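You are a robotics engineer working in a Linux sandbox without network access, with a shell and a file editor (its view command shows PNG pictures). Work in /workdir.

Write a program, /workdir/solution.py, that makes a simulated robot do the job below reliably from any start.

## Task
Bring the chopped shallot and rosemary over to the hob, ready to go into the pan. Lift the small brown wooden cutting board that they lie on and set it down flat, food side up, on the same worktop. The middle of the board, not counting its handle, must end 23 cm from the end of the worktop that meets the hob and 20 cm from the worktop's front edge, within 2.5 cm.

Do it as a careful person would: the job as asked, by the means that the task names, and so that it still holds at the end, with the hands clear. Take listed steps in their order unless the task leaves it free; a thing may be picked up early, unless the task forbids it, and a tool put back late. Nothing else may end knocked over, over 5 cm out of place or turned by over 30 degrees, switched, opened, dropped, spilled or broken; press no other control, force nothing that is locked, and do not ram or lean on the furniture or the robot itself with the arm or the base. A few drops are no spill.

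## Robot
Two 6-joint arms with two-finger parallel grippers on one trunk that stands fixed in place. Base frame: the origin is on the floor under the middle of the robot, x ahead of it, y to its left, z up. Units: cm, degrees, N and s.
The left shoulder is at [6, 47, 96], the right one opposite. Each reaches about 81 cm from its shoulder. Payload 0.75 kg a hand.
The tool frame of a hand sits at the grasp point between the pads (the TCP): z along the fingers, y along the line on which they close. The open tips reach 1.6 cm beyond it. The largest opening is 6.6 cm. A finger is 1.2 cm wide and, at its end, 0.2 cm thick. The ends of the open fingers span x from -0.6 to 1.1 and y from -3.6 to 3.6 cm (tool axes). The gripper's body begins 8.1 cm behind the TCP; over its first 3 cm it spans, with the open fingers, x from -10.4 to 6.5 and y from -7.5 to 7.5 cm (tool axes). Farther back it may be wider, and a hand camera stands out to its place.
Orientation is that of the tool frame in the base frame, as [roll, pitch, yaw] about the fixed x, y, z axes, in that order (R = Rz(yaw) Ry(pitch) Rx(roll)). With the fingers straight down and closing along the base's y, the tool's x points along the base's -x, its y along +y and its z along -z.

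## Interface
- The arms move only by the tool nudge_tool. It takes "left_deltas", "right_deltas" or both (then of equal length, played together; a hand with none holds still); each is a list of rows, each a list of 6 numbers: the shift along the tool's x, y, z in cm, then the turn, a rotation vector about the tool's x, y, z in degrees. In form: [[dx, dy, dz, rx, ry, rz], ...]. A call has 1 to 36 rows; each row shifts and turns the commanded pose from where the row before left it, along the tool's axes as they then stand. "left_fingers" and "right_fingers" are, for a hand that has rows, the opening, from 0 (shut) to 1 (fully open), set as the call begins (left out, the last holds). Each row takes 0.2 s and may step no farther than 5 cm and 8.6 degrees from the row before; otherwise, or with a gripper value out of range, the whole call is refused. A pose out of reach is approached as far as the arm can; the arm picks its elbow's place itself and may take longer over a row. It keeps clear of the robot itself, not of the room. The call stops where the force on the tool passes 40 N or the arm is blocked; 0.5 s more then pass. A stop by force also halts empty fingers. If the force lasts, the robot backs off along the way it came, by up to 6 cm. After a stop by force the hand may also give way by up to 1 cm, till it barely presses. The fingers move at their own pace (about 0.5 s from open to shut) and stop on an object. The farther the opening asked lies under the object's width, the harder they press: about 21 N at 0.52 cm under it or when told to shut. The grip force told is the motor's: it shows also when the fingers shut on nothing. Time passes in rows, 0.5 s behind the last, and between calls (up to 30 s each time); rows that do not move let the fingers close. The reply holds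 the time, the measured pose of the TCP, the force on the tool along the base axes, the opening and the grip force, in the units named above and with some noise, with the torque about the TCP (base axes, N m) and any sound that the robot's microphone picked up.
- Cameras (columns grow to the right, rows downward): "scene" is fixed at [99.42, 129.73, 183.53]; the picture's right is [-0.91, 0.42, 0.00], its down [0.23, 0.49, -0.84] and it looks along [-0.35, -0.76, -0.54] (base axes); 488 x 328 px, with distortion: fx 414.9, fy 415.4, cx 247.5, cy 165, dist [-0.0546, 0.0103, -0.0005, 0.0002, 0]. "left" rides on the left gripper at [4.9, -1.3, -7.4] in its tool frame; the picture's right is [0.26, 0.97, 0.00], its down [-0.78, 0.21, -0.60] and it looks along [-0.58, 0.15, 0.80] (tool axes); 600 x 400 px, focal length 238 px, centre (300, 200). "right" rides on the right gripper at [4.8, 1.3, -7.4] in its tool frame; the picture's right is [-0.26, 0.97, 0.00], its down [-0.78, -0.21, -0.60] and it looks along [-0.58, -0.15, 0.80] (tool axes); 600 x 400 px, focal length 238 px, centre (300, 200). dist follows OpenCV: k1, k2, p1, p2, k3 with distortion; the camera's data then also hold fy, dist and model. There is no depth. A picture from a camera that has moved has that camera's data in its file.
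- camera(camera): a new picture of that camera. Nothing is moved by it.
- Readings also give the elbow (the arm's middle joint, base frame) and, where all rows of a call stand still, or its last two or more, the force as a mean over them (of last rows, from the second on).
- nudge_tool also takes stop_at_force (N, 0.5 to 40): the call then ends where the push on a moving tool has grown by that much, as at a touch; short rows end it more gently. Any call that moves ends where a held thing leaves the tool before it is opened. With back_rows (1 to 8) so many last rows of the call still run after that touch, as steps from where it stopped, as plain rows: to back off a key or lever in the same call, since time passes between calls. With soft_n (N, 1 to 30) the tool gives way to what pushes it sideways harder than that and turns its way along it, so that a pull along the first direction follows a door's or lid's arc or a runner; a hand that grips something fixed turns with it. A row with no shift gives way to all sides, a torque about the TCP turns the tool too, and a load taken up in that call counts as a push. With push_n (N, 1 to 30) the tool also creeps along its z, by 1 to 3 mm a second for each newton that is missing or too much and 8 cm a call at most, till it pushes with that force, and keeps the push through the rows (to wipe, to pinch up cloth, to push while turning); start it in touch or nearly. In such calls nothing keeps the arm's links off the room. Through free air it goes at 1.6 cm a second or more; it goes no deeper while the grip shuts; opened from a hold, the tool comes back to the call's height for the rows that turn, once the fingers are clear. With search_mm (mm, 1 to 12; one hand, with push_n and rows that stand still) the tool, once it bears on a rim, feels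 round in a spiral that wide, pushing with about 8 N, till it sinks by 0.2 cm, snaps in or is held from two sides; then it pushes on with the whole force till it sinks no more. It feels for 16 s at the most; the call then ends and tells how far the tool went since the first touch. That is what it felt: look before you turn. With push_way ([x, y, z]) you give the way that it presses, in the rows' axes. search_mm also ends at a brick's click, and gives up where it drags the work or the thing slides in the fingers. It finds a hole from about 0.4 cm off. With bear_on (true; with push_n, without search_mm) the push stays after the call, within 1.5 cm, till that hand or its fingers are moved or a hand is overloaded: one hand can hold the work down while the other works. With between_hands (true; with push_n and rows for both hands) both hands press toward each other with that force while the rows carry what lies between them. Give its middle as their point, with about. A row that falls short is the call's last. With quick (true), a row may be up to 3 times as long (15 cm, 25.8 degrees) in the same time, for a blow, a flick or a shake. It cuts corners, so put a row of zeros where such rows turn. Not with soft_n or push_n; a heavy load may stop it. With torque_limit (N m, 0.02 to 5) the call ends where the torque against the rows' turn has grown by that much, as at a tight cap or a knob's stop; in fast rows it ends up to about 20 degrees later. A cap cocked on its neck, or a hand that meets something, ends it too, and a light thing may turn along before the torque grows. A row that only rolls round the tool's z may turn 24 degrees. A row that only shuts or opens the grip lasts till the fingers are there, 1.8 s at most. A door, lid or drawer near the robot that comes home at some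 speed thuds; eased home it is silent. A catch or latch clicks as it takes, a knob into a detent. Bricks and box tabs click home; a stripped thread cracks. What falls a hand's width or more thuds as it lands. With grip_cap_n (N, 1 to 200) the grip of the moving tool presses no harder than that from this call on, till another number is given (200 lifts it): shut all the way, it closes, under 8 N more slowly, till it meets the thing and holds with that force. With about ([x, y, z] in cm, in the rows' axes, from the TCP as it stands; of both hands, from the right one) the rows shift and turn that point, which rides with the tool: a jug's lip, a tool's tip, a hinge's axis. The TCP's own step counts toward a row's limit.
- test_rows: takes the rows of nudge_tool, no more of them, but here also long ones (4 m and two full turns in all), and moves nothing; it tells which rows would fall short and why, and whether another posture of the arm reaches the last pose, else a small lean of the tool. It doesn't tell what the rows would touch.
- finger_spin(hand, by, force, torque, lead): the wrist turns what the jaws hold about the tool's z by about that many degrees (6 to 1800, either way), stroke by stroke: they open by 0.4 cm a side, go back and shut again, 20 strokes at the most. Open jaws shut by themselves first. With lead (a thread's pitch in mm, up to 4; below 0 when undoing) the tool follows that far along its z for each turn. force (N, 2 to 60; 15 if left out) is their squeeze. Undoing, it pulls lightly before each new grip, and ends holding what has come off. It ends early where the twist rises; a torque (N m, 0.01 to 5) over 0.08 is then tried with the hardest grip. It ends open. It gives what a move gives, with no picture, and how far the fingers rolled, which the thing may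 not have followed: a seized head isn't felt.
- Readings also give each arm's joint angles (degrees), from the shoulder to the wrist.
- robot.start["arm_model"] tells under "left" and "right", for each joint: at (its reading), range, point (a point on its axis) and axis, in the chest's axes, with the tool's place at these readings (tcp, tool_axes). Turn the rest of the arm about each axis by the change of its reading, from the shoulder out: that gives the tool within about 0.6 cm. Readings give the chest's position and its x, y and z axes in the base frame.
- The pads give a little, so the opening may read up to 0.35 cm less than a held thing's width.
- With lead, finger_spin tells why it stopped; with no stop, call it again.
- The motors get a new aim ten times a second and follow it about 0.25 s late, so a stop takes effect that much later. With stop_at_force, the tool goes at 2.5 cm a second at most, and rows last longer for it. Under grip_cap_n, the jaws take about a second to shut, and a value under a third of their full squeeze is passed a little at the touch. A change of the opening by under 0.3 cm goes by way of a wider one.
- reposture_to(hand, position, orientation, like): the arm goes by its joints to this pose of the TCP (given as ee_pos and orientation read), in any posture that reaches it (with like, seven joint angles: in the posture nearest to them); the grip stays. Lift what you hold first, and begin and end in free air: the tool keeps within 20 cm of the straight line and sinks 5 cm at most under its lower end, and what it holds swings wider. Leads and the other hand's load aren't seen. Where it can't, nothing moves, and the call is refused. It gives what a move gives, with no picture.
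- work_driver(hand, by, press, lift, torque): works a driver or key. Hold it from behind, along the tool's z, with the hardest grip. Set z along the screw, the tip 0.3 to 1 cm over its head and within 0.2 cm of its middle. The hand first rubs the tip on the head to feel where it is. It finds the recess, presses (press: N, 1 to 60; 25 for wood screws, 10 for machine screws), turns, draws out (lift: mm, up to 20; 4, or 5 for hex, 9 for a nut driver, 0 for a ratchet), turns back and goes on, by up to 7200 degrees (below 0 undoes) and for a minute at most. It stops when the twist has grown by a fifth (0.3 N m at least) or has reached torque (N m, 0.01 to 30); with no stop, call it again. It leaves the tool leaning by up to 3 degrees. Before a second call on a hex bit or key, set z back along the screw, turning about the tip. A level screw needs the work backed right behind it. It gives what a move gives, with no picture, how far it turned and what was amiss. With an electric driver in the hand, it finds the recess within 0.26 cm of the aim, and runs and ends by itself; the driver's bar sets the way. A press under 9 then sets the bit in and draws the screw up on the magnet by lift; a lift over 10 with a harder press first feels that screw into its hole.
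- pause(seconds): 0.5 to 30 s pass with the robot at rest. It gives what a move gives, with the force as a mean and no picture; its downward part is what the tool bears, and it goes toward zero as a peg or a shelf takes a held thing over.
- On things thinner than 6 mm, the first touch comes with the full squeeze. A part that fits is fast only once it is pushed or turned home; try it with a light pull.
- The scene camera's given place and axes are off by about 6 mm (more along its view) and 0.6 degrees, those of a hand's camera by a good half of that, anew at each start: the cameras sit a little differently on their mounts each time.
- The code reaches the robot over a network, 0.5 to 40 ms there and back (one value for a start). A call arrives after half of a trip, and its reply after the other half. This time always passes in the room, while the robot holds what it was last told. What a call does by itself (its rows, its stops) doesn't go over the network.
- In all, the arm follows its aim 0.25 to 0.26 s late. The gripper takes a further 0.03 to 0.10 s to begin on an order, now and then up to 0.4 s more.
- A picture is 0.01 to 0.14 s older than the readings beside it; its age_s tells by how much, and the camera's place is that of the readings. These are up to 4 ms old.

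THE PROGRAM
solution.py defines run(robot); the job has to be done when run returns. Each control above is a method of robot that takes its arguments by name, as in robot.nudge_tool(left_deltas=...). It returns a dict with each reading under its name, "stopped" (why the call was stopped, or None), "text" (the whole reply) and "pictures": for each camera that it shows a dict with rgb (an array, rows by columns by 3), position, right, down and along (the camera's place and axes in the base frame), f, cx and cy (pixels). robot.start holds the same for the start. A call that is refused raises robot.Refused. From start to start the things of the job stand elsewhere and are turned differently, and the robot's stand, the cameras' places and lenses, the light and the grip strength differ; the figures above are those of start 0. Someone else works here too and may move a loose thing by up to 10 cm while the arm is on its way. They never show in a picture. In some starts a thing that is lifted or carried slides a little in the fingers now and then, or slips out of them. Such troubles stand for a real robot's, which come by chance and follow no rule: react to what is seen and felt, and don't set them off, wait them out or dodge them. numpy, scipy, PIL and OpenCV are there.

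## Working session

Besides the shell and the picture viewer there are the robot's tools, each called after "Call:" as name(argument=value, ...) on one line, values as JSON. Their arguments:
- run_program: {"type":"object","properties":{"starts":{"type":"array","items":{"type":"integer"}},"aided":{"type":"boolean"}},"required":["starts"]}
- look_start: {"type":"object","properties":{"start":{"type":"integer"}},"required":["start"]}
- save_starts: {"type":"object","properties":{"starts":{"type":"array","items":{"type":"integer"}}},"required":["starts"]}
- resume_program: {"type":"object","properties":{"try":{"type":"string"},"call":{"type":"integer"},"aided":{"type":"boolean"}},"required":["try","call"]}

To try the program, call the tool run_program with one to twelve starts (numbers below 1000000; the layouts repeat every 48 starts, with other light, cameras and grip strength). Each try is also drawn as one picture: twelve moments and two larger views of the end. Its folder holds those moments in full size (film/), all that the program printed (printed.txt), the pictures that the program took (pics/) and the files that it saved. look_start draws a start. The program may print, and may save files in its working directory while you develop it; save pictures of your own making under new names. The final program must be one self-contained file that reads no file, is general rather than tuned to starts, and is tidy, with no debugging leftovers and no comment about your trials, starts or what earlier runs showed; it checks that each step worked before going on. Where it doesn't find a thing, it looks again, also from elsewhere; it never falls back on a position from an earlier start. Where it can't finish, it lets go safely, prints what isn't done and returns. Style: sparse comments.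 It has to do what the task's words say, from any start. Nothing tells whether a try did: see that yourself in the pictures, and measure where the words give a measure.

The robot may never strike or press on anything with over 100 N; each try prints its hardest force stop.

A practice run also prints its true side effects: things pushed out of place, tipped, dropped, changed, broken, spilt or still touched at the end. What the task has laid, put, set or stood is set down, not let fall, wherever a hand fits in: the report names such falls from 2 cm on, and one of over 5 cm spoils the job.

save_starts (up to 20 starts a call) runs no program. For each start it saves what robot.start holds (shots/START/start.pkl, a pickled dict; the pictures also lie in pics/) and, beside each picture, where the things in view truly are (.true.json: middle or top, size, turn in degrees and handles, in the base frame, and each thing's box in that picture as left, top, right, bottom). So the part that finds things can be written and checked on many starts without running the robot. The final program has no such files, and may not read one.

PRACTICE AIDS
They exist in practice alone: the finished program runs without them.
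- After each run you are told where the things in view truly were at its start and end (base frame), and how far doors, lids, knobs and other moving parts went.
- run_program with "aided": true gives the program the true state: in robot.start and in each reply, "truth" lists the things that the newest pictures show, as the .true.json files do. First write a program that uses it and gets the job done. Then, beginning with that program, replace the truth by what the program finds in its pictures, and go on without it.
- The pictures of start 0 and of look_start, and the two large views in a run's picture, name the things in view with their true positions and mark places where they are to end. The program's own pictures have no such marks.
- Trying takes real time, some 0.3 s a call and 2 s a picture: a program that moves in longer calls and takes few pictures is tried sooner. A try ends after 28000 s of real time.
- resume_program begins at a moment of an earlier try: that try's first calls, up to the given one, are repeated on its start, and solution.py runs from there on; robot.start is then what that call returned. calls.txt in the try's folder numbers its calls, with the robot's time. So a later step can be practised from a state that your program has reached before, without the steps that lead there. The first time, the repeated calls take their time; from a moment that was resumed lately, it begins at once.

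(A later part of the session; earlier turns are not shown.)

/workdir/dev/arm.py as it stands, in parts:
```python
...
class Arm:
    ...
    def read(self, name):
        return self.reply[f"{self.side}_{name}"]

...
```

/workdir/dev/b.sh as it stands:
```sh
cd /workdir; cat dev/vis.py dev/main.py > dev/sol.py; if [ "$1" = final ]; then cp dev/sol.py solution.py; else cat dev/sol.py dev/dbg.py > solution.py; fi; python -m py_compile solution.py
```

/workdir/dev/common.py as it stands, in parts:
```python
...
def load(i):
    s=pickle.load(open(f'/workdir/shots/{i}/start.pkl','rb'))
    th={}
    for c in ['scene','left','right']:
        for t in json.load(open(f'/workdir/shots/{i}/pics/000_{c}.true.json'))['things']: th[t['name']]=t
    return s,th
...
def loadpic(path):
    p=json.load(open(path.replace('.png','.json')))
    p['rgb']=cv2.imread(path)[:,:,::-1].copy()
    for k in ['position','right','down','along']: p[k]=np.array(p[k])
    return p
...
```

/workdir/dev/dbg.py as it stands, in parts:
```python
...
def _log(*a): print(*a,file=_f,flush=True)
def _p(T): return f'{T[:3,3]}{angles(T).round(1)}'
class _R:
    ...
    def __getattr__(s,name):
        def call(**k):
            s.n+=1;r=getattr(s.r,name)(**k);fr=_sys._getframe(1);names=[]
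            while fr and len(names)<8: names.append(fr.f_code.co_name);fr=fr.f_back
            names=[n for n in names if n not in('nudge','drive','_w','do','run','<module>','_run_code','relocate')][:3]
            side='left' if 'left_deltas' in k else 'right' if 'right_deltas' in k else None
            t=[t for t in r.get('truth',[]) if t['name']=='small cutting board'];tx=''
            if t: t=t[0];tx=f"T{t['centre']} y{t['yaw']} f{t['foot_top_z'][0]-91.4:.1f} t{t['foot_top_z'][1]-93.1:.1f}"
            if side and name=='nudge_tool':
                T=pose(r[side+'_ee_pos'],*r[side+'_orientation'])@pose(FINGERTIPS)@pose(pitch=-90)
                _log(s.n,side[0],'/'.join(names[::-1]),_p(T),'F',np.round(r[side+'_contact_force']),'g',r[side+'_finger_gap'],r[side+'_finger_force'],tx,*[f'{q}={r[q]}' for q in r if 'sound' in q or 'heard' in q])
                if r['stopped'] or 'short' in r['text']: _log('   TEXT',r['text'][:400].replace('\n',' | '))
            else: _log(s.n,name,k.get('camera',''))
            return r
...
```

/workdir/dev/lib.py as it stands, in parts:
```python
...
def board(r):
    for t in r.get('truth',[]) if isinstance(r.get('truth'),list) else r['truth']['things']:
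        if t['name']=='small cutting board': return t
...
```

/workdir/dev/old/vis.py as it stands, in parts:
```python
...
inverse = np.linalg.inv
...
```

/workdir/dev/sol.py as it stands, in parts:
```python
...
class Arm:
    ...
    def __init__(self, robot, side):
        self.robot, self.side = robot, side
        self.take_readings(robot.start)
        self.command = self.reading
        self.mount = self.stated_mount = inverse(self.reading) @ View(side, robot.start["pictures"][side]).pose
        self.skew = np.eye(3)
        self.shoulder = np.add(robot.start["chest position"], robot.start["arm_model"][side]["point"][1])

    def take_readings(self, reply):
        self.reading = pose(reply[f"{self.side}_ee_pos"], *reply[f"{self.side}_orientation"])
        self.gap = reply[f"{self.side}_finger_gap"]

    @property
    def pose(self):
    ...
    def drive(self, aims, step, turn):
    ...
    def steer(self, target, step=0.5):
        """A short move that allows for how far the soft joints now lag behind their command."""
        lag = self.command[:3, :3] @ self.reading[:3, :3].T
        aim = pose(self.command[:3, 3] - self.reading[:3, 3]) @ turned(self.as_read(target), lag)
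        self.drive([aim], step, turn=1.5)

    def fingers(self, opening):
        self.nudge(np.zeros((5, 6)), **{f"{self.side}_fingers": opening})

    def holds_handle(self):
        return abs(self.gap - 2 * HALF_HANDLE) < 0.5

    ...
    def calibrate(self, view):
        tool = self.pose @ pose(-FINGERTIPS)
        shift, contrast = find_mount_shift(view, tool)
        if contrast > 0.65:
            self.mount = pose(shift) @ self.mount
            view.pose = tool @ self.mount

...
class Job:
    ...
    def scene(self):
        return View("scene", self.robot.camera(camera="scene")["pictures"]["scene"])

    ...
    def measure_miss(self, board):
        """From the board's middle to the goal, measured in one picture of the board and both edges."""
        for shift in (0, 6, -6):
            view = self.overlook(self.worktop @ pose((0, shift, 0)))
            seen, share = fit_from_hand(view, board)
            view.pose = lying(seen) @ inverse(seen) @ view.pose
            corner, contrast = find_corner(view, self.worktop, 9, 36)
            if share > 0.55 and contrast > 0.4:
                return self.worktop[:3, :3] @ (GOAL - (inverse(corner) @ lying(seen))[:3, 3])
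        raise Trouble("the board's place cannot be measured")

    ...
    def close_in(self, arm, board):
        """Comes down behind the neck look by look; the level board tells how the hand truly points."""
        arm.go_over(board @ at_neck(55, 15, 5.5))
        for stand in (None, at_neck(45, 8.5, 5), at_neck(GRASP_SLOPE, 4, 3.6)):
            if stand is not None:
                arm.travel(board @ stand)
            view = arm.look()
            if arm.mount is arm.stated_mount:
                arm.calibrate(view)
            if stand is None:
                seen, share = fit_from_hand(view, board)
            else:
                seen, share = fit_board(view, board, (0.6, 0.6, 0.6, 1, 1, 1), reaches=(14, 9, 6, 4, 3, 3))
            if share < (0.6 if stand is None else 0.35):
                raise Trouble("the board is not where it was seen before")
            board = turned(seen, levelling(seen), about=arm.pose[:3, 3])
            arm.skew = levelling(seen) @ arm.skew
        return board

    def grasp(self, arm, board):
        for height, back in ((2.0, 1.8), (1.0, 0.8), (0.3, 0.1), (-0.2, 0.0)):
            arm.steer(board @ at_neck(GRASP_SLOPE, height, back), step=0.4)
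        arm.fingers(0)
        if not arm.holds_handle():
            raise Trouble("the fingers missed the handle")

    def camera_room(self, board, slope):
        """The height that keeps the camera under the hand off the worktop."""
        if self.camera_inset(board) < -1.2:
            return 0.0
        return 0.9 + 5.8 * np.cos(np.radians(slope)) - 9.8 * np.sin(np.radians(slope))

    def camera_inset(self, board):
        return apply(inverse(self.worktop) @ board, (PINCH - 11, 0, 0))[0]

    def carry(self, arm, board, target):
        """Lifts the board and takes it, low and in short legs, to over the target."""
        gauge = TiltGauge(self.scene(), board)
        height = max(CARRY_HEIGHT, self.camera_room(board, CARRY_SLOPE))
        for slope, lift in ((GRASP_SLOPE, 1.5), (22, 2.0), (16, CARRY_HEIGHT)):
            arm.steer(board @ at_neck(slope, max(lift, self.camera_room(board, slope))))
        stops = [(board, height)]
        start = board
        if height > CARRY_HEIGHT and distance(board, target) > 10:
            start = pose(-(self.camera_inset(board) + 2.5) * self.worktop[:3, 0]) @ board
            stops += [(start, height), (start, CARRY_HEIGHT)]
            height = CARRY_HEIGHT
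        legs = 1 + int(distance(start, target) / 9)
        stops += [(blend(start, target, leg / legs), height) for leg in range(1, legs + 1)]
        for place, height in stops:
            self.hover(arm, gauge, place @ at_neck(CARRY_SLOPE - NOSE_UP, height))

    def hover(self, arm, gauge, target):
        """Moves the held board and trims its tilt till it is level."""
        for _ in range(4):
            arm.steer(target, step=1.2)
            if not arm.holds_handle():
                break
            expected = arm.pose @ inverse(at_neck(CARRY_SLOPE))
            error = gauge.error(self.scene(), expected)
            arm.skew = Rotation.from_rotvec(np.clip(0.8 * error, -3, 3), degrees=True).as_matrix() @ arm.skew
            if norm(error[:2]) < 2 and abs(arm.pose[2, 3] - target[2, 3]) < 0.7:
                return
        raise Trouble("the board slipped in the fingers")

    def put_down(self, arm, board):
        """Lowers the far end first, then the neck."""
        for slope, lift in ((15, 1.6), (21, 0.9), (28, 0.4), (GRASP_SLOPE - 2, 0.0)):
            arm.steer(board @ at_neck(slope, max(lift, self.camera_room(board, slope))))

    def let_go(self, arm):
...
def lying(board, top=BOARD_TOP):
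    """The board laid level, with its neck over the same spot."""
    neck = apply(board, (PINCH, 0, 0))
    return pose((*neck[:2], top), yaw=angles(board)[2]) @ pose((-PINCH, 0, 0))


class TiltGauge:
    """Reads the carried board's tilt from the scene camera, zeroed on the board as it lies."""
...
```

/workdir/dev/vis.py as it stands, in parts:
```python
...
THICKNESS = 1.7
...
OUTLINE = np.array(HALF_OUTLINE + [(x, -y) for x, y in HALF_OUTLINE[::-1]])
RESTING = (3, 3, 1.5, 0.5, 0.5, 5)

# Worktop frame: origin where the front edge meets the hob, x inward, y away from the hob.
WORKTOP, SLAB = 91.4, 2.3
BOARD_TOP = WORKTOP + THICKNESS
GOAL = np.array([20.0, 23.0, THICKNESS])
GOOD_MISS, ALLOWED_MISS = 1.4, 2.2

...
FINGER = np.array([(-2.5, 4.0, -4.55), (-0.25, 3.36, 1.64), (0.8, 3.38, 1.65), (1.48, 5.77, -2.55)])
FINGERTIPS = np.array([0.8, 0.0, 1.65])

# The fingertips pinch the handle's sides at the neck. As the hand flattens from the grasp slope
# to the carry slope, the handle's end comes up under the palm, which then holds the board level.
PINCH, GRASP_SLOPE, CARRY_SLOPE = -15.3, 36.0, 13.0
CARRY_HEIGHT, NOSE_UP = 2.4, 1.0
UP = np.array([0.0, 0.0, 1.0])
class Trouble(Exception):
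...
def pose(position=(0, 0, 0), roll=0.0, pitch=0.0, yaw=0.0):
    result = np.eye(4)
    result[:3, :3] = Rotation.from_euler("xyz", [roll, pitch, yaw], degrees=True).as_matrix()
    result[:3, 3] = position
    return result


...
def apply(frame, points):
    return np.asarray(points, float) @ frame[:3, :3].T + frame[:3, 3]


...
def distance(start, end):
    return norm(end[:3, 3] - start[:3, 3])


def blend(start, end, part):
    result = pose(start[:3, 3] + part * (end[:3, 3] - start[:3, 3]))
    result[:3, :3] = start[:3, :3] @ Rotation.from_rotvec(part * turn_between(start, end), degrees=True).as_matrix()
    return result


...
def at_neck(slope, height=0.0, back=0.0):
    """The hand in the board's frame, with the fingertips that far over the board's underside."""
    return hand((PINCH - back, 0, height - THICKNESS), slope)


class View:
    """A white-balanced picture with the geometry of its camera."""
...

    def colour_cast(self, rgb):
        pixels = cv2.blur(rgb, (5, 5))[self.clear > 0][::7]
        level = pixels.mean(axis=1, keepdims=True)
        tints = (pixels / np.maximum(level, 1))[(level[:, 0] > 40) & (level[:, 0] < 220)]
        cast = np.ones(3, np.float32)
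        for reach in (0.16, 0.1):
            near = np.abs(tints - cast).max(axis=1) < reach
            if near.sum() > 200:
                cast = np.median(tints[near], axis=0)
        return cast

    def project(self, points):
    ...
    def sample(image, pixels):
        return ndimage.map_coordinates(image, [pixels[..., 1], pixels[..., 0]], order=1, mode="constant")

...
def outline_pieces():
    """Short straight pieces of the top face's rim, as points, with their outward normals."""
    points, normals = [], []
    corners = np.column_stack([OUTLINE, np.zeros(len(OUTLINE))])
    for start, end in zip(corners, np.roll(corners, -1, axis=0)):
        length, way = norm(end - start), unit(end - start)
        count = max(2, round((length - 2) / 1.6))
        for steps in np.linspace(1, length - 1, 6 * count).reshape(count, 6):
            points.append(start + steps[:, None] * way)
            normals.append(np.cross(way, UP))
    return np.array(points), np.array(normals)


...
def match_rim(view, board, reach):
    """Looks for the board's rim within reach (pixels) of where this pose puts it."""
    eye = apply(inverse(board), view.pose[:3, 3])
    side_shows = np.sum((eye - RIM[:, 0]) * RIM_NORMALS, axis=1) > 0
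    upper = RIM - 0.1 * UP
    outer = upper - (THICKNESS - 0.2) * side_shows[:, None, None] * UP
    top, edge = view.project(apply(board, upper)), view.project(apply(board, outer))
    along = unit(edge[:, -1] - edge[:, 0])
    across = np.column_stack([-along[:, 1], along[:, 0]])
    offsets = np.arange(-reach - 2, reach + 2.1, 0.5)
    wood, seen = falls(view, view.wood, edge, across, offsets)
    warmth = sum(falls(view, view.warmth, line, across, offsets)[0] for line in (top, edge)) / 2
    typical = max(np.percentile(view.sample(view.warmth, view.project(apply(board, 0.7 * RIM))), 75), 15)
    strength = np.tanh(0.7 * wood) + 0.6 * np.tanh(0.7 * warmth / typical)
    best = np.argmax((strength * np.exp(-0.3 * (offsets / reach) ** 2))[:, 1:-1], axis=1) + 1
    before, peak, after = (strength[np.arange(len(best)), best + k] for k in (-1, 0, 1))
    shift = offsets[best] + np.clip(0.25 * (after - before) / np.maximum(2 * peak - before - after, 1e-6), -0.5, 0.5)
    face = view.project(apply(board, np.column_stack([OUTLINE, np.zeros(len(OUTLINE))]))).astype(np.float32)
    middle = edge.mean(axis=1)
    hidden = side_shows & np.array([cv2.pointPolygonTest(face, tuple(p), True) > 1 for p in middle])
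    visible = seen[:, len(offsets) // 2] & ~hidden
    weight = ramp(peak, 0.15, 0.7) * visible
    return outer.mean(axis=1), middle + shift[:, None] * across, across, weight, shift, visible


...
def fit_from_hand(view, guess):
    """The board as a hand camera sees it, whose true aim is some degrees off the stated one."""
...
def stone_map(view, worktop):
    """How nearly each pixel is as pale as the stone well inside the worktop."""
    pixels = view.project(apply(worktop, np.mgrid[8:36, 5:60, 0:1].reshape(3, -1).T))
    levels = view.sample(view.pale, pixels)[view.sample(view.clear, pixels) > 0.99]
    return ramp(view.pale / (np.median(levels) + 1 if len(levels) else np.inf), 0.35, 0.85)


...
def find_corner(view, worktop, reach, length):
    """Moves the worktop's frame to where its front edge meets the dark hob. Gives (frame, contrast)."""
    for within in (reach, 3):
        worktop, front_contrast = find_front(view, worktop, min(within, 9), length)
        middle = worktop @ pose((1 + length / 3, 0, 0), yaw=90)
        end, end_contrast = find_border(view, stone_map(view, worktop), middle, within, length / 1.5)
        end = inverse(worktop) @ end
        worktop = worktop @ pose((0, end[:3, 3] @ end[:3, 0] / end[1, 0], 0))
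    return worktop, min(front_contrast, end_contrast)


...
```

```bash
cd /workdir; grep -v " camera " runs/017_start0/log.txt | tr -s ' ' | cut -c1-190 | sed -n 1,92p
```

```text
 > find_board [51.42 18.62 93.1 ][ 0. 0. -1.]
 > find_edge [44.68 18.55 91.4 ][ 0. 0. -0.5]
3 r overlook/go_over/travel [ 31.18 -22.35 117.45][19.4 61.8 41.9] F [ 7. 9. 12.] g 6.58 0.2 T[47.3, 19.8, 92.2] y0.0 f0.0 t0.0
5 r find_worktop/travel [ 41.76 -32.14 102. ][20.3 60.9 42.9] F [ 1. -0. 7.] g 6.58 0.1 T[47.3, 19.8, 92.2] y0.0 f0.0 t0.0
 > find_worktop [ 45.42 -43.88 91.4 ][ 0. 0. -0.5]
 > find_board [52.03 20.47 93.1 ][ 0. 0. -1.2]
 > plan left[ 65.62 -21.06 93.1 ][ 0. 0. -32.5]
8 r park/go_over/travel [ 30.01 -46.87 113.07][ 3.8 71. 3.7] F [ 2. 0. -8.] g 6.58 0.0 T[47.3, 19.8, 92.2] y0.0 f0.0 t0.0
9 l close_in/go_over/travel [ 30.86 21.25 105.94][ 2.1 55. 0.5] F [-3. 10. -7.] g 6.61 0.1 T[47.3, 19.8, 92.2] y0.0 f0.0 t0.0
 > find_mount_shift (array([ 0.4 , 0.03, -0.2 ]), np.float32(0.8953104))
 > fit_from_hand [51.89 18.21 92.91][-1.3 0.5 -2.5]0.78
11 l close_in/travel [31.66 19.67 99.99][-0.9 45.4 -2.7] F [-1. -1. 5.] g 6.61 0.0 T[47.3, 19.8, 92.2] y0.0 f0.0 t0.0
 > fit [51.95 18.87 92.8 ][ 0.6 0.2 -2. ] 0.61
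13 l close_in/travel [33.14 19.68 95.28][ 0.1 36.6 -1.3] F [ 1. -2. 6.] g 6.61 0.1 T[47.3, 19.8, 92.2] y0.0 f0.0 t0.0
 > fit [51.94 19.24 92.51][ 1. 0.9 -1.1] 0.44
 > close_in [51.98 19.2 92.81][ 0. 0. -1.1]
 > plan left[ 65.62 -21.06 92.81][ 0. 0. -32.5]
15 l grasp/steer [34.74 19.73 92.68][ 0.7 37.6 -1.3] F [-4. 5. 5.] g 6.61 0.0 T[47.3, 19.8, 92.2] y0.0 f0.0 t0.0
16 l grasp/steer [35.74 19.58 91.97][ 0.8 37.5 -0.5] F [-6. 9. 2.] g 6.61 0.0 T[47.3, 19.8, 92.2] y0.0 f0.0 t0.0
17 l grasp/steer [36.63 19.5 91.36][ 0.2 38. -0.7] F [-7. 9. 2.] g 6.61 0.0 T[47.3, 19.8, 92.2] y0.0 f0.0 t0.0
18 l grasp/steer [36.91 19.27 91.25][-0.5 37.2 -1.1] F [-2. -0. 7.] g 6.61 0.0 T[47.5, 19.7, 92.2] y0.0 f0.0 t0.0
19 l grasp/fingers [36.89 19.22 91.22][-0.5 37.1 -1.2] F [-3. 1. 4.] g 4.38 20.7 T[47.8, 19.5, 92.2] y1.0 f0.0 t0.0
 > fit [52.38 19.69 91.69][ 1.7 -0. -0.2] 0.60
21 l carry/steer [36.55 19.52 91.29][ 0.9 38.5 -0.1] F [ 4. 0. -10.] g 4.38 20.9 T[47.6, 19.7, 92.3] y0.0 f0.0 t0.0
22 l carry/steer [36.93 19.73 93.99][ 0.1 24. -0.8] F [ 3. -1. 3.] g 4.38 21.5 T[47.6, 19.6, 94.1] y0.0 f0.0 t3.7
23 l carry/steer [36.4 19.41 93.15][ 0.3 18.5 -1.5] F [ 2. -2. 1.] g 4.38 20.3 T[47.0, 19.0, 93.6] y-1.0 f0.2 t2.6
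24 l carry/hover/steer [36.72 19.46 93.51][ 0.5 13.6 -0.8] F [ 2. -0. 1.] g 4.38 20.9 T[47.2, 19.0, 94.9] y-1.0 f1.9 t3.3
 > fit [51.68 19.31 94.55][ 1. -1.1 -2.1] 0.55
 > error [-0.89 0.02 -1.16]
26 l carry/hover/steer [39.43 13.56 92.87][ 1.8 13.8 -6.1] F [-5. 6. -1.] g 4.38 21.1 T[49.8, 12.2, 94.2] y-6.0 f1.3 t2.5
 > fit [54.35 12.04 93.77][ 2.4 -1.4 -7.4] 0.58
 > error [-0.21 -0.58 0.07]
28 l carry/hover/steer [42.36 6.43 92.96][ 0.6 14.6 -12.6] F [-8. 13. -1.] g 4.38 21.0 T[52.5, 4.1, 94.0] y-12.0 f1.6 t1.9
 > fit [57.15 3.37 93.53][ 0.9 0.4 -14. ] 0.66
 > error [-0.49 0.9 -0.4 ]
30 l carry/hover/steer [45.73 0.25 92.99][ 1.1 14.3 -18.7] F [-9. 15. -1.] g 4.38 20.6 T[55.6, -3.0, 94.0] y-18.0 f1.5 t2.0
 > fit [60. -3.86 93.85][ 1.5 -0.4 -19.2] 0.72
 > error [-0.22 -0.27 0.93]
32 l carry/hover/steer [49.19 -6.41 93.14][ 1.3 14.1 -25.7] F [-12. 17. -1.] g 4.38 21.4 T[58.6, -10.7, 94.0] y-25.0 f1.5 t2.0
 > fit [ 62.58 -12.3 93.66][ 2.1 -0.7 -25.1] 0.75
 > error [-0.05 -0.25 1.35]
34 l carry/hover/steer [ 53.07 -12.8 93.95][ 0.3 13.9 -32.9] F [-14. 20. 2.] g 4.38 20.3 T[62.0, -17.8, 93.4] y-31.0 f0.0 t2.2
 > fit [ 65.53 -19.96 92.63][ 1.3 3.1 -31.6] 0.80
 > error [2.1 3.29 0.57]
36 l carry/hover/steer [ 52.83 -13. 93.22][ 0.5 11.6 -33.9] F [ 2. -4. -0.] g 4.38 21.1 T[61.6, -18.3, 93.2] y-33.0 f0.7 t1.2
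 > fit [ 65.21 -20.24 92.86][ 1.4 0.7 -32.8] 0.78
 > error [0.3 0.54 0.09]
38 l put_down/steer [ 52.69 -12.8 92.43][ 0.8 13.7 -33.5] F [ 1. 1. -4.] g 4.38 20.9 T[61.5, -18.1, 92.4] y-33.0 f0.0 t0.3
39 l put_down/steer [ 52.55 -12.9 92.83][ 0.7 19.6 -33.3] F [-12. 22. 2.] g 4.39 21.2 T[61.4, -18.0, 92.5] y-32.0 f0.0 t0.6
40 l put_down/steer [ 52.66 -12.98 92.6 ][ 0.1 26.2 -34.1] F [-13. 23. 3.] g 4.4 20.7 T[61.5, -18.1, 92.2] y-32.0 f0.0 t0.0
41 l put_down/steer [ 52.79 -13.12 92.66][ 0.1 31.3 -33.9] F [-15. 23. 7.] g 4.4 20.5 T[61.5, -18.2, 92.2] y-32.0 f0.0 t0.0
42 l let_go/fingers [ 52.79 -13.07 92.3 ][ 0.2 31.5 -33.6] F [ 9. -16. 1.] g 6.59 0.1 T[61.5, -18.2, 92.2] y-32.0 f0.0 t0.0
43 l let_go/steer [ 50.82 -11.21 92.37][ 2.2 34.5 -32.1] F [ 16. -27. -2.] g 6.59 0.1 T[61.5, -18.2, 92.2] y-32.0 f0.0 t0.0
44 l park/go_over/travel [48.31 -6.96 96.93][ 4.5 36.6 -30.6] F [ 12. -20. -1.] g 6.59 0.1 T[61.6, -18.0, 92.2] y-33.0 f0.0 t0.0
45 l park/go_over/travel [ 30.17 46.92 113.58][ 2.1 69.2 0.5] F [ 2. -0. -8.] g 6.59 0.0 T[61.6, -18.0, 92.2] y-33.0 f0.0 t0.0
 > find_board [ 65.03 -20.15 93.1 ][ 0. 0. -33.]
47 r overlook/go_over/travel [ 34.88 -29.02 117.1 ][ 8.1 68.4 25.6] F [ -8. -7. -13.] g 6.58 0.0 T[61.6, -18.0, 92.2] y-33.0 f0.0 t0.0
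 > fit_from_hand [ 66.12 -20.82 92.25][ -2.2 0.2 -31.7]0.98
 > measure_miss [-1.44 -0.67 -0. ]
 > plan right[ 65.62 -21.06 93.1 ][ 0. 0. -12.5]
49 r close_in/go_over/travel [ 43.34 -14.73 106.8 ][ 0.4 55.7 -32.3] F [-12. -18. -10.] g 6.58 0.1 T[61.6, -18.0, 92.2] y-33.0 f0.0 t0.0
 > find_mount_shift (array([ 0.38, 0.2 , -0.36]), np.float32(0.65579563))
 > fit_from_hand [ 66.1 -21.5 92.61][ -2.1 0.1 -32.4]0.90
51 r close_in/travel [ 49.29 -10.34 99.93][ -2.8 45.7 -34.4] F [-15. -24. -7.] g 6.58 0.0 T[61.6, -18.0, 92.2] y-33.0 f0.0 t0.0
 > fit [ 66.44 -21.35 92.92][ 0.2 0. -32.6] 0.82
53 r close_in/travel [ 50.76 -11.21 95.9 ][ -1. 36.7 -33.4] F [2. 3. 7.] g 6.58 0.0 T[61.6, -18.0, 92.2] y-33.0 f0.0 t0.0
 > fit [ 66.34 -21.56 93.1 ][ 0. -0.1 -33.2] 0.53
 > close_in [ 66.34 -21.56 93.08][ 0. 0. -33.2]
 > plan right[ 64.9 -22.23 93.08][ 0. 0. -14.5]
55 r grasp/steer [ 51.52 -11.89 93.12][ -3.2 36.2 -34.9] F [ -8. -12. 1.] g 6.58 0.1 T[61.6, -18.0, 92.2] y-33.0 f0.0 t0.0
56 r grasp/steer [ 52.97 -12.63 92.6 ][ -1.7 36.1 -34.2] F [1. 4. 5.] g 6.58 0.1 T[61.6, -18.0, 92.2] y-33.0 f0.0 t0.0
57 r grasp/steer [ 53.42 -13.14 91.72][ -2.1 35.9 -34.4] F [3. 4. 6.] g 6.58 0.0 T[61.6, -18.0, 92.2] y-33.0 f0.0 t0.0
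58 r grasp/steer [ 53.46 -13.16 91.5 ][ -2.2 35.7 -34.3] F [1. 7. 8.] g 6.58 0.0 T[61.6, -18.0, 92.2] y-33.0 f0.0 t0.0
59 r grasp/fingers [ 53.39 -13.11 91.53][ -2.2 35.5 -34.3] F [-0. 5. 8.] g 4.4 20.8 T[61.7, -18.1, 92.2] y-33.0 f0.0 t0.0
 > fit [ 65.18 -20.39 91.84][ 1.4 -0. -32.8] 0.85
61 r carry/steer [ 53.36 -13.06 91.62][ -2.7 36.8 -34.9] F [-18. -20. -4.] g 4.4 21.3 T[61.7, -18.1, 92.3] y-33.0 f0.0 t0.1
62 r carry/steer [ 53.91 -13.39 93.41][ -2. 22.5 -34.4] F [2. 3. 1.] g 4.39 21.0 T[62.1, -18.3, 93.4] y-33.0 f0.0 t2.3
63 r carry/steer [ 53.7 -13.52 93.81][ -1.7 16.9 -34. ] F [ 3. -1. 3.] g 4.38 20.5 T[61.8, -18.4, 93.8] y-33.0 f0.6 t2.5
64 r carry/hover/steer [ 53.56 -13.22 94.78][ -2. 11.5 -33.5] F [-3. -5. 10.] g 4.38 21.1 T[61.7, -18.0, 95.7] y-32.0 f2.5 t4.4
 > fit [ 65.28 -20.12 95.44][ 0.3 -2.9 -32.3] 0.71
 > error [-1.46 -0.56 0.81]
66 r carry/hover/steer [ 53.44 -13.36 94.68][ -1.7 12. -34.5] F [-18. -25. 16.] g 4.38 20.5 T[61.5, -18.3, 95.5] y-33.0 f2.5 t4.0
 > fit [ 64.92 -20.78 95.12][ 0.6 -2.5 -34.1] 0.72
 > error [-0.46 -0.15 -0.59]
68 r carry/hover/steer [ 53.58 -13.24 94.5 ][ -1.8 13. -34. ] F [-9. -8. 21.] g 4.38 20.6 T[61.6, -18.1, 95.2] y-33.0 f2.5 t3.3
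 > fit [ 65.17 -20.51 94.69][ 0.7 -1.2 -33.4] 0.76
 > error [0.31 0.06 0.03]
70 r carry/hover/steer [ 53.6 -13.22 94.49][ -1.6 13. -33.8] F [-6. -2. 26.] g 4.38 21.2 T[61.7, -18.1, 95.2] y-33.0 f2.5 t3.4
 > fit [ 65.18 -20.43 94.65][ 1. -1.2 -33.2] 0.74
 > error [ 0.03 -0.01 0.05]
72 r put_down/steer [ 53.69 -13.27 94.04][ -0.9 15.3 -33.7] F [-12. -12. 32.] g 4.38 21.2 T[61.7, -18.2, 94.4] y-33.0 f1.6 t2.6
73 r put_down/steer [ 53.9 -13.24 93.06][ -1.1 20.7 -32.9] F [1. 2. 1.] g 4.38 21.0 T[62.1, -18.1, 93.1] y-33.0 f0.0 t1.7
```

```bash
cd /workdir && grep -v " camera " runs/017_start0/log.txt | tr -s ' ' | cut -c1-160 | sed -n 93,100p; echo; grep -v " camera " runs/017_start16/log.txt | tr -s ' ' | cut -c1-160 | sed -n '5p;16,60p'; grep -E "miss|from_hand" runs/017_start16/log.txt | tr -s ' ' | head -12
```

```text
 TEXT t: 83.8 | left_ee_pos: [30.17, 47.05, 115.88] | left_orientation: [179.5, 21.2, 178.7] | left_contact_force: [2.1, 0.5, 6.0] | left_torque: [0.07, 0.43, 0
74 r let_go/fingers [ 53.9 -13.24 93.07][ -1.1 20.7 -32.8] F [-0. -0. -1.] g 6.58 0.1 T[62.0, -18.1, 92.2] y-33.0 f0.0 t0.0
75 r let_go/steer [ 51.59 -11.84 94.82][ -2.4 19.8 -33.2] F [ 0. -1. -8.] g 6.58 0.1 T[62.0, -18.1, 92.2] y-33.0 f0.0 t0.0
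76 r park/go_over/travel [ 51.66 -11.92 98.44][ -3.7 19. -33.6] F [ 1. -2. -8.] g 6.58 0.0 T[62.0, -18.1, 92.2] y-33.0 f0.0 t0.0
77 r park/go_over/travel [ 29.66 -46.9 113.01][ 2. 71. 1.8] F [ 2. 2. -8.] g 6.58 0.0 T[62.0, -18.1, 92.2] y-33.0 f0.0 t0.0
 > find_board [ 65.48 -20.46 93.1 ][ 0. 0. -32.3]
79 r overlook/go_over/travel [ 34.62 -29.2 116.62][ 6.6 67.6 24.4] F [ -8. -7. -10.] g 6.58 0.1 T[62.0, -18.1, 92.2] y-33.0 f0.0 t0.0
 > fit_from_hand [ 66.07 -20.84 92.48][ -2.2 0.2 -31.2]0.98

 > find_worktop [ 45.17 -39.86 91.4 ][0. 0. 0.]
 > close_in [64.63 15.2 94.07][-0. 0. -0.8]
 > plan left[ 65.17 -16.86 94.07][ 0. 0. -32.]
15 l grasp/steer [47.12 15.61 93.95][ 7.5 32.8 3.2] F [-9. 9. 1.] g 6.59 0.0 T[57.6, 15.5, 92.2] y0.0 f0.0 t0.0
16 l grasp/steer [48.62 15.44 93.32][ 6.3 32.8 2.3] F [-6. 8. 1.] g 6.59 0.0 T[57.6, 15.5, 92.2] y0.0 f0.0 t0.0
17 l grasp/steer [49.17 15.45 92.7 ][ 6.4 32.7 2.9] F [-10. 10. 3.] g 6.59 0.0 T[57.6, 15.5, 92.2] y0.0 f0.0 t0.0
18 l grasp/steer [49.32 15.27 92.38][ 6.2 32.6 2.6] F [-11. 10. 3.] g 6.59 0.0 T[57.7, 15.5, 92.2] y0.0 f0.0 t0.0
19 l grasp/fingers [49.44 15.15 92.32][ 6.2 32.4 2.6] F [-8. 6. 3.] g 4.36 24.8 T[58.2, 15.3, 92.2] y0.0 f0.0 t0.0
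 > fit [64.18 14.88 93.43][ 1.8 -0.2 0.2] 0.81
21 l carry/steer [49.27 15.36 92.29][ 6.8 33.5 3. ] F [ 3. -4. -7.] g 4.36 24.9 T[58.1, 15.5, 92.3] y0.0 f0.0 t0.0
22 l carry/steer [49.35 15.29 94.53][ 6.1 19.7 1.2] F [ 7. -8. -5.] g 4.37 25.1 T[58.1, 15.9, 93.4] y0.0 f0.0 t2.3
23 l carry/steer [49.4 15.84 95.17][ 5.5 12.9 0.9] F [ 1. -1. 1.] g 4.38 25.4 T[58.2, 16.9, 93.7] y0.0 f0.1 t2.8
24 l carry/hover/steer [49.4 15.59 94.57][5.7 8.8 0. ] F [0. 2. 1.] g 4.38 24.7 T[58.3, 16.8, 93.7] y0.0 f0.9 t2.0
 > fit [64.21 16.27 94.83][ 3. -1. 0.2] 0.80
 > error [1.02 0.24 1.12]
26 l carry/hover/steer [49.52 9.77 94.36][ 5.9 9.5 -8.2] F [-8. 12. -2.] g 4.38 24.8 T[58.4, 9.5, 93.6] y-9.0 f0.9 t1.7
 > fit [64.22 8.11 94.64][ 3.5 -0.7 -8.3] 0.76
 > error [ 0.94 -0.03 0.08]
28 l carry/hover/steer [50.16 3.36 94.41][ 4.8 9.9 -16.9] F [-10. 13. -1.] g 4.38 24.6 T[58.8, 1.5, 93.7] y-17.0 f1.4 t1.5
 > fit [64.31 -0.77 94.52][ 1.8 -0.4 -16.9] 0.81
 > error [ 0.08 0.25 -0.17]
30 l carry/hover/steer [51.15 -2.69 94.35][ 5.4 10.6 -24.5] F [-10. 13. -1.] g 4.38 25.0 T[59.3, -6.0, 93.8] y-25.0 f1.3 t1.7
 > fit [64.48 -9.23 94.37][ 2. -0. -25.2] 0.80
 > error [ 0. 0.17 -0.58]
32 l carry/hover/steer [52.19 -8.82 94.3 ][ 5.6 10.7 -31.5] F [-13. 19. -1.] g 4.38 25.6 T[59.6, -13.4, 94.0] y-33.0 f1.7 t1.9
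 > fit [ 64.46 -17.39 94.56][ 1.7 -0.2 -32.6] 0.80
 > error [-0.13 0.24 -0.52]
34 l put_down/steer [52.25 -8.77 93.86][ 5.7 13.8 -30.7] F [-11. 16. -3.] g 4.38 25.3 T[59.6, -13.5, 93.2] y-33.0 f0.0 t1.9
35 l put_down/steer [52.28 -8.79 93.48][ 6.1 19.3 -30. ] F [-7. 10. -4.] g 4.4 25.5 T[59.6, -13.8, 93.2] y-32.0 f0.0 t1.9
36 l put_down/steer [52.23 -8.72 93.69][ 6.4 25.8 -29.4] F [-10. 18. -2.] g 4.37 24.6 T[59.6, -13.9, 93.6] y-32.0 f0.0 t2.8
37 l put_down/steer [52.01 -8.9 92.66][ 6.5 32.5 -28.8] F [-14. 23. -2.] g 4.41 24.6 T[59.6, -14.2, 93.1] y-31.0 f0.0 t1.8
38 l let_go/fingers [52.03 -8.98 92.82][ 5.7 32.5 -28.9] F [-10. 15. -0.] g 6.59 0.1 T[59.5, -14.2, 92.2] y-31.0 f0.0 t0.0
39 l let_go/steer [50.31 -7.77 95.02][ 6.1 33.6 -28.3] F [ 13. -22. -2.] g 6.59 0.1 T[59.5, -14.2, 92.2] y-31.0 f0.0 t0.0
40 l park/go_over/travel [49.5 -6.15 96.89][ 8.7 35.8 -26.7] F [ 12. -19. -2.] g 6.59 0.1 T[59.5, -14.2, 92.2] y-31.0 f0.0 t0.0
41 l park/go_over/travel [ 29.97 46.61 113.54][11.9 66.3 10.7] F [ 1. -1. -6.] g 6.59 0.0 T[59.5, -14.2, 92.2] y-31.0 f0.0 t0.0
 > find_board [ 64.46 -19.18 93.1 ][ 0. 0. -31.1]
43 r overlook/go_over/travel [ 33.5 -26.79 117.31][12.1 66.5 31.7] F [ -8. -7. -12.] g 6.6 0.0 T[59.5, -14.2, 92.2] y-31.0 f0.0 t0.0
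 > fit_from_hand [ 63.53 -17.33 92.64][ 0.1 4.7 -33.9]0.95
 > measure_miss [ 0.36 -9.09 -0. ]
 > plan right[ 65.17 -16.86 93.1 ][ 0. 0. -10.]
45 r close_in/go_over/travel [ 43.21 -13.65 106.6 ][ 0.6 55.5 -30.1] F [-12. -19. -9.] g 6.6 0.0 T[59.5, -14.2, 92.2] y-31.0 f0.0 t0.0
 > find_mount_shift (array([ 0.2 , 0.65, -0.34]), np.float32(0.6505093))
 > fit_from_hand [ 63.5 -18.08 91.7 ][ 2.2 3.2 -35.2]0.98
47 r close_in/travel [47.37 -7.27 99.44][ 3.3 48.6 -32.8] F [-17. -30. -9.] g 6.6 0.0 T[59.5, -14.2, 92.2] y-31.0 f0.0 t0.0
 > fit [ 63.69 -18.72 92.43][ 0.3 -0.2 -34.8] 0.84
49 r close_in/travel [48.19 -7.81 94.06][ 2.5 39.6 -33.6] F [11. 19. 2.] g 6.6 0.2 T[59.5, -14.2, 92.2] y-31.0 f0.0 t0.0
 > fit_from_hand [64.58 17.3 93.76][ 6.1 -1. -0.5]0.86
 > fit_from_hand [ 63.53 -17.33 92.64][ 0.1 4.7 -33.9]0.95
 > measure_miss [ 0.36 -9.09 -0. ]
 > fit_from_hand [ 63.5 -18.08 91.7 ][ 2.2 3.2 -35.2]0.98
 > fit_from_hand [ 63.37 -27.02 91.73][ -3.6 2.2 -15.2]0.93
 > fit_from_hand [ 64.59 -15.26 92.72][ 1.4 3.7 -18.5]0.93
 > measure_miss [-0.74 -2.8 -0. ]
 > fit_from_hand [ 64.48 -16.16 91.57][ 3. 3. -19.2]0.93
 > fit_from_hand [ 63.93 -19.42 92.26][ 1.9 3.6 -22.9]0.91
 > measure_miss [-0.17 -6.72 -0. ]
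 > fit_from_hand [ 63.75 -20.48 91.56][ 3.1 3.2 -23.5]0.93
 > fit_from_hand [ 64.15 -28.56 93.17][ -4.8 -1.3 -24. ]0.84
```

```bash
cd /workdir/dev && python - <<'E'
s=open('vis.py').read()
s=s.replace('''    pixels = view.project(apply(worktop, np.mgrid[8:36, 5:60, 0:1].reshape(3, -1).T))
    levels = view.sample(view.pale, pixels)[view.sample(view.clear, pixels) > 0.99]
''','''    pixels = view.project(apply(worktop, np.mgrid[3:36, 2:60, 0:1].reshape(3, -1).T))
    levels = view.sample(view.pale, pixels)[view.sample(view.clear - view.wood, pixels) > 0.8]
''')
s=s.replace('''    def colour_cast(''','''    def mask_board(self, board):
        for depth in (0, THICKNESS):
            outline = self.project(apply(board, CORNERS - depth * UP)).astype(np.int32)
            cv2.fillPoly(self.clear, [outline], 0)
            cv2.polylines(self.clear, [outline], True, 0, 7)

    def colour_cast(''')
s=s.replace("RESTING = (","CORNERS = np.column_stack([OUTLINE, np.zeros(len(OUTLINE))])\nRESTING = (")
s=s.replace('''    corners = np.column_stack([OUTLINE, np.zeros(len(OUTLINE))])
    for start, end in zip(corners, np.roll(corners, -1, axis=0)):''','''    for start, end in zip(CORNERS, np.roll(CORNERS, -1, axis=0)):''')
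s=s.replace("apply(board, np.column_stack([OUTLINE, np.zeros(len(OUTLINE))]))","apply(board, CORNERS)")
s=s.replace("WORKTOP, SLAB = 91.4, 2.3","WORKTOP, SLAB, SEAM = 91.4, 2.3, 0.4")
s=s.replace("end[:3, 3] @ end[:3, 0] / end[1, 0], 0))","end[:3, 3] @ end[:3, 0] / end[1, 0] - SEAM, 0))")
s=s.replace("FINGERTIPS = np.array([0.8, 0.0, 1.65])\n","FINGERTIPS = np.array([0.8, 0.0, 1.65])\nCAMERA_CHIN = np.array([(1.65, -1.5, -0.6), (1.65, 1.5, -0.6)])\n")
s=s.replace("CARRY_HEIGHT, NOSE_UP = 2.4, 1.0","CARRY_HEIGHT, NOSE_UP = 2.9, 1.5")
open('vis.py','w').write(s)

s=open('main.py').read()
s=s.replace('''        self.skew = np.eye(3)
        self.shoulder''','''        self.mount_contrast = 0.5
        self.skew = np.eye(3)
        self.shoulder''')
s=s.replace('''_finger_gap"]
''','''_finger_gap"]
        self.support = reply[f"{self.side}_contact_force"][2]
''')
s=s.replace('''        if contrast > 0.65:
            self.mount = pose(shift) @ self.mount
''','''        if contrast > self.mount_contrast:
            self.mount, self.mount_contrast = pose(shift) @ self.mount, contrast
''').replace('''            if arm.mount is arm.stated_mount:
                arm.calibrate(view)
''','''            arm.calibrate(view)
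''')
s=s.replace('''    def fingers(self''','''    def touch_down(self, lowest):
        """Sinks in small steps till something bears the hand or the fingertips are that low."""
        for _ in range(6):
            if self.support > 11 or self.pose[2, 3] < lowest:
                break
            self.drive([pose(-0.45 * UP) @ self.command], step=0.3, turn=1.0)

    def fingers(self''')
s=s.replace('''            corner, contrast = find_corner(view, self.worktop, 9, 36)
''','''            view.mask_board(lying(seen))
            corner, contrast = find_corner(view, self.worktop, 7, 36)
''')
a=s.index("    def grasp(");b=s.index("    def hover(")
s=s[:a]+'''    def grasp(self, arm, board):
        for height, back in ((2.0, 1.8), (1.0, 0.8), (0.3, 0.15), (-0.1, 0.0)):
            arm.steer(board @ at_neck(GRASP_SLOPE, height, back), step=0.4)
        arm.touch_down(board[2, 3] - THICKNESS - 0.1)
        arm.fingers(0)
        if not arm.holds_handle():
            raise Trouble("the fingers missed the handle")

    def camera_chin(self, arm, board, slope):
        """How far the camera under the hand reaches in over the worktop, and how far below the fingertips."""
        holding = inverse(self.worktop) @ board @ at_neck(slope)
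        corners = apply(holding, arm.stated_mount[:3, 3] + CAMERA_CHIN - FINGERTIPS)
        return corners[:, 0].max(), holding[2, 3] - corners[:, 2].min()

    def safe_height(self, arm, board, slope, height):
        inset, depth = self.camera_chin(arm, board, slope)
        return max(height, depth + 0.9) if inset > -1.8 else height

    def carry(self, arm, board, target):
        """Lifts the board and takes it, low and in short legs, to over the target."""
        gauge = TiltGauge(self.scene(), board)
        for slope, height in ((GRASP_SLOPE, 2.2), (23, 2.0), (16, CARRY_HEIGHT)):
            arm.steer(board @ at_neck(slope, self.safe_height(arm, board, slope, height)))
        slope = CARRY_SLOPE - NOSE_UP
        inset, _ = self.camera_chin(arm, board, slope)
        forward = max(inset + 3, 0) if distance(board, target) > 15 else 0
        stops = [board]
        for corner in (pose(-forward * self.worktop[:3, 0]) @ board, target):
            start = stops[-1]
            legs = int(np.ceil(distance(start, corner) / 9))
            stops += [blend(start, corner, (leg + 1) / legs) for leg in range(legs)]
        heights = ndimage.maximum_filter1d([self.safe_height(arm, stop, slope, CARRY_HEIGHT) for stop in stops], 3)
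        for stop, height in zip(stops, heights):
            self.hover(arm, gauge, stop @ at_neck(slope, height))

'''+s[b:]
s=s.replace('''        for slope, lift in ((15, 1.6), (21, 0.9), (28, 0.4), (GRASP_SLOPE - 2, 0.0)):
            arm.steer(board @ at_neck(slope, max(lift, self.camera_room(board, slope))))
''','''        for slope, height in ((14, 1.8), (21, 1.0), (28, 0.5), (GRASP_SLOPE, 0.1)):
            arm.steer(board @ at_neck(slope, self.safe_height(arm, board, slope, height)))
        arm.touch_down(board[2, 3] - THICKNESS - 2)
''')
open('main.py','w').write(s)
s=open('dbg.py').read()
s=s.replace("""_p(T),'F',np.round(r[side+'_contact_force']),'g',r[side+'_finger_gap'],r[side+'_finger_force'],tx""","""_p(T),'F',np.round(r[side+'_contact_force']).astype(int),'g',r[side+'_finger_gap'],r[side+'_finger_force'],tx,'J',np.round(r[side+'_joint angles']).astype(int)""")
s=s.replace("r['text'][:400]","str(r['stopped'])+' '+r['text'][-300:]").replace("def _p(T): return f'{T[:3,3]}","def _p(T): return f'{T[:3,3].round(1)}")
open('dbg.py','w').write(s)
E
sed -i 's/GOOD_MISS, ALLOWED_MISS = 1.4, 2.2/GOOD_MISS, ALLOWED_MISS = 1.6, 2.2/' vis.py; sh b.sh
cat > t12.py <<'E'
from common import *
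from sol import *
import glob,re,sys
np.set_printoptions(precision=2,suppress=True,linewidth=200)
E=[]
for d in sorted(sum([glob.glob(f'../runs/{a}*') for a in sys.argv[1:]],[])):
    i=int(d.split('start')[1]);w=load(i%48)[1]['stove-side worktop']['top'];W=pose((w[0]-21,w[1]-22,91.4))
    L=open(d+'/log.txt').read().split('\n');pics=sorted(glob.glob(d+'/pics/*.png'))[3:];k=-1
    for n,l in enumerate(L):
        if ' camera ' in l:
            k+=1
            m=re.search(r'T(\[.*?\]) y(\S+)',L[n-1])
            if 'overlook' in L[n-1] and 'fit_from_hand' in L[n+1] and m:
                c=eval(m[1]);G=pose((c[0],c[1],93.1),yaw=float(m[2]))@pose((5.5,0,0))
                view=View('right',loadpic(pics[k]));seen,share=fit_from_hand(view,G)
                view.pose=lying(seen)@inverse(seen)@view.pose;view.mask_board(lying(seen))
                corner,q=find_corner(view,W,7,36);m=(inverse(corner)@lying(seen))[:2,3];t=(inverse(W)@G)[:2,3]
                print(i,t,m-t,'%.2f %.2f'%(share,q));E.append(m-t)
print(np.median(E,0),np.std(E,0))
E
python t12.py 017
```

```text
0 [21.21 24.  ] [ 0.21 -0.02] 0.98 0.81
0 [21.61 23.9 ] [ 0.28 -0.04] 0.98 0.80
0 [19.81 23.38] [0.19 0.21] 0.93 0.80
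16 [19.21 22.97] [ 0.19 -0.13] 0.95 0.83
16 [20.31 24.58] [0.09 0.37] 0.93 0.83
16 [19.67 20.32] [0.21 0.48] 0.91 0.82
16 [20.66 24.39] [0.24 0.24] 0.93 0.83
16 [19.57 20.42] [0.35 0.32] 0.92 0.82
16 [20.39 24.48] [0.36 0.24] 0.94 0.82
[0.21 0.24] [0.08 0.19]
```

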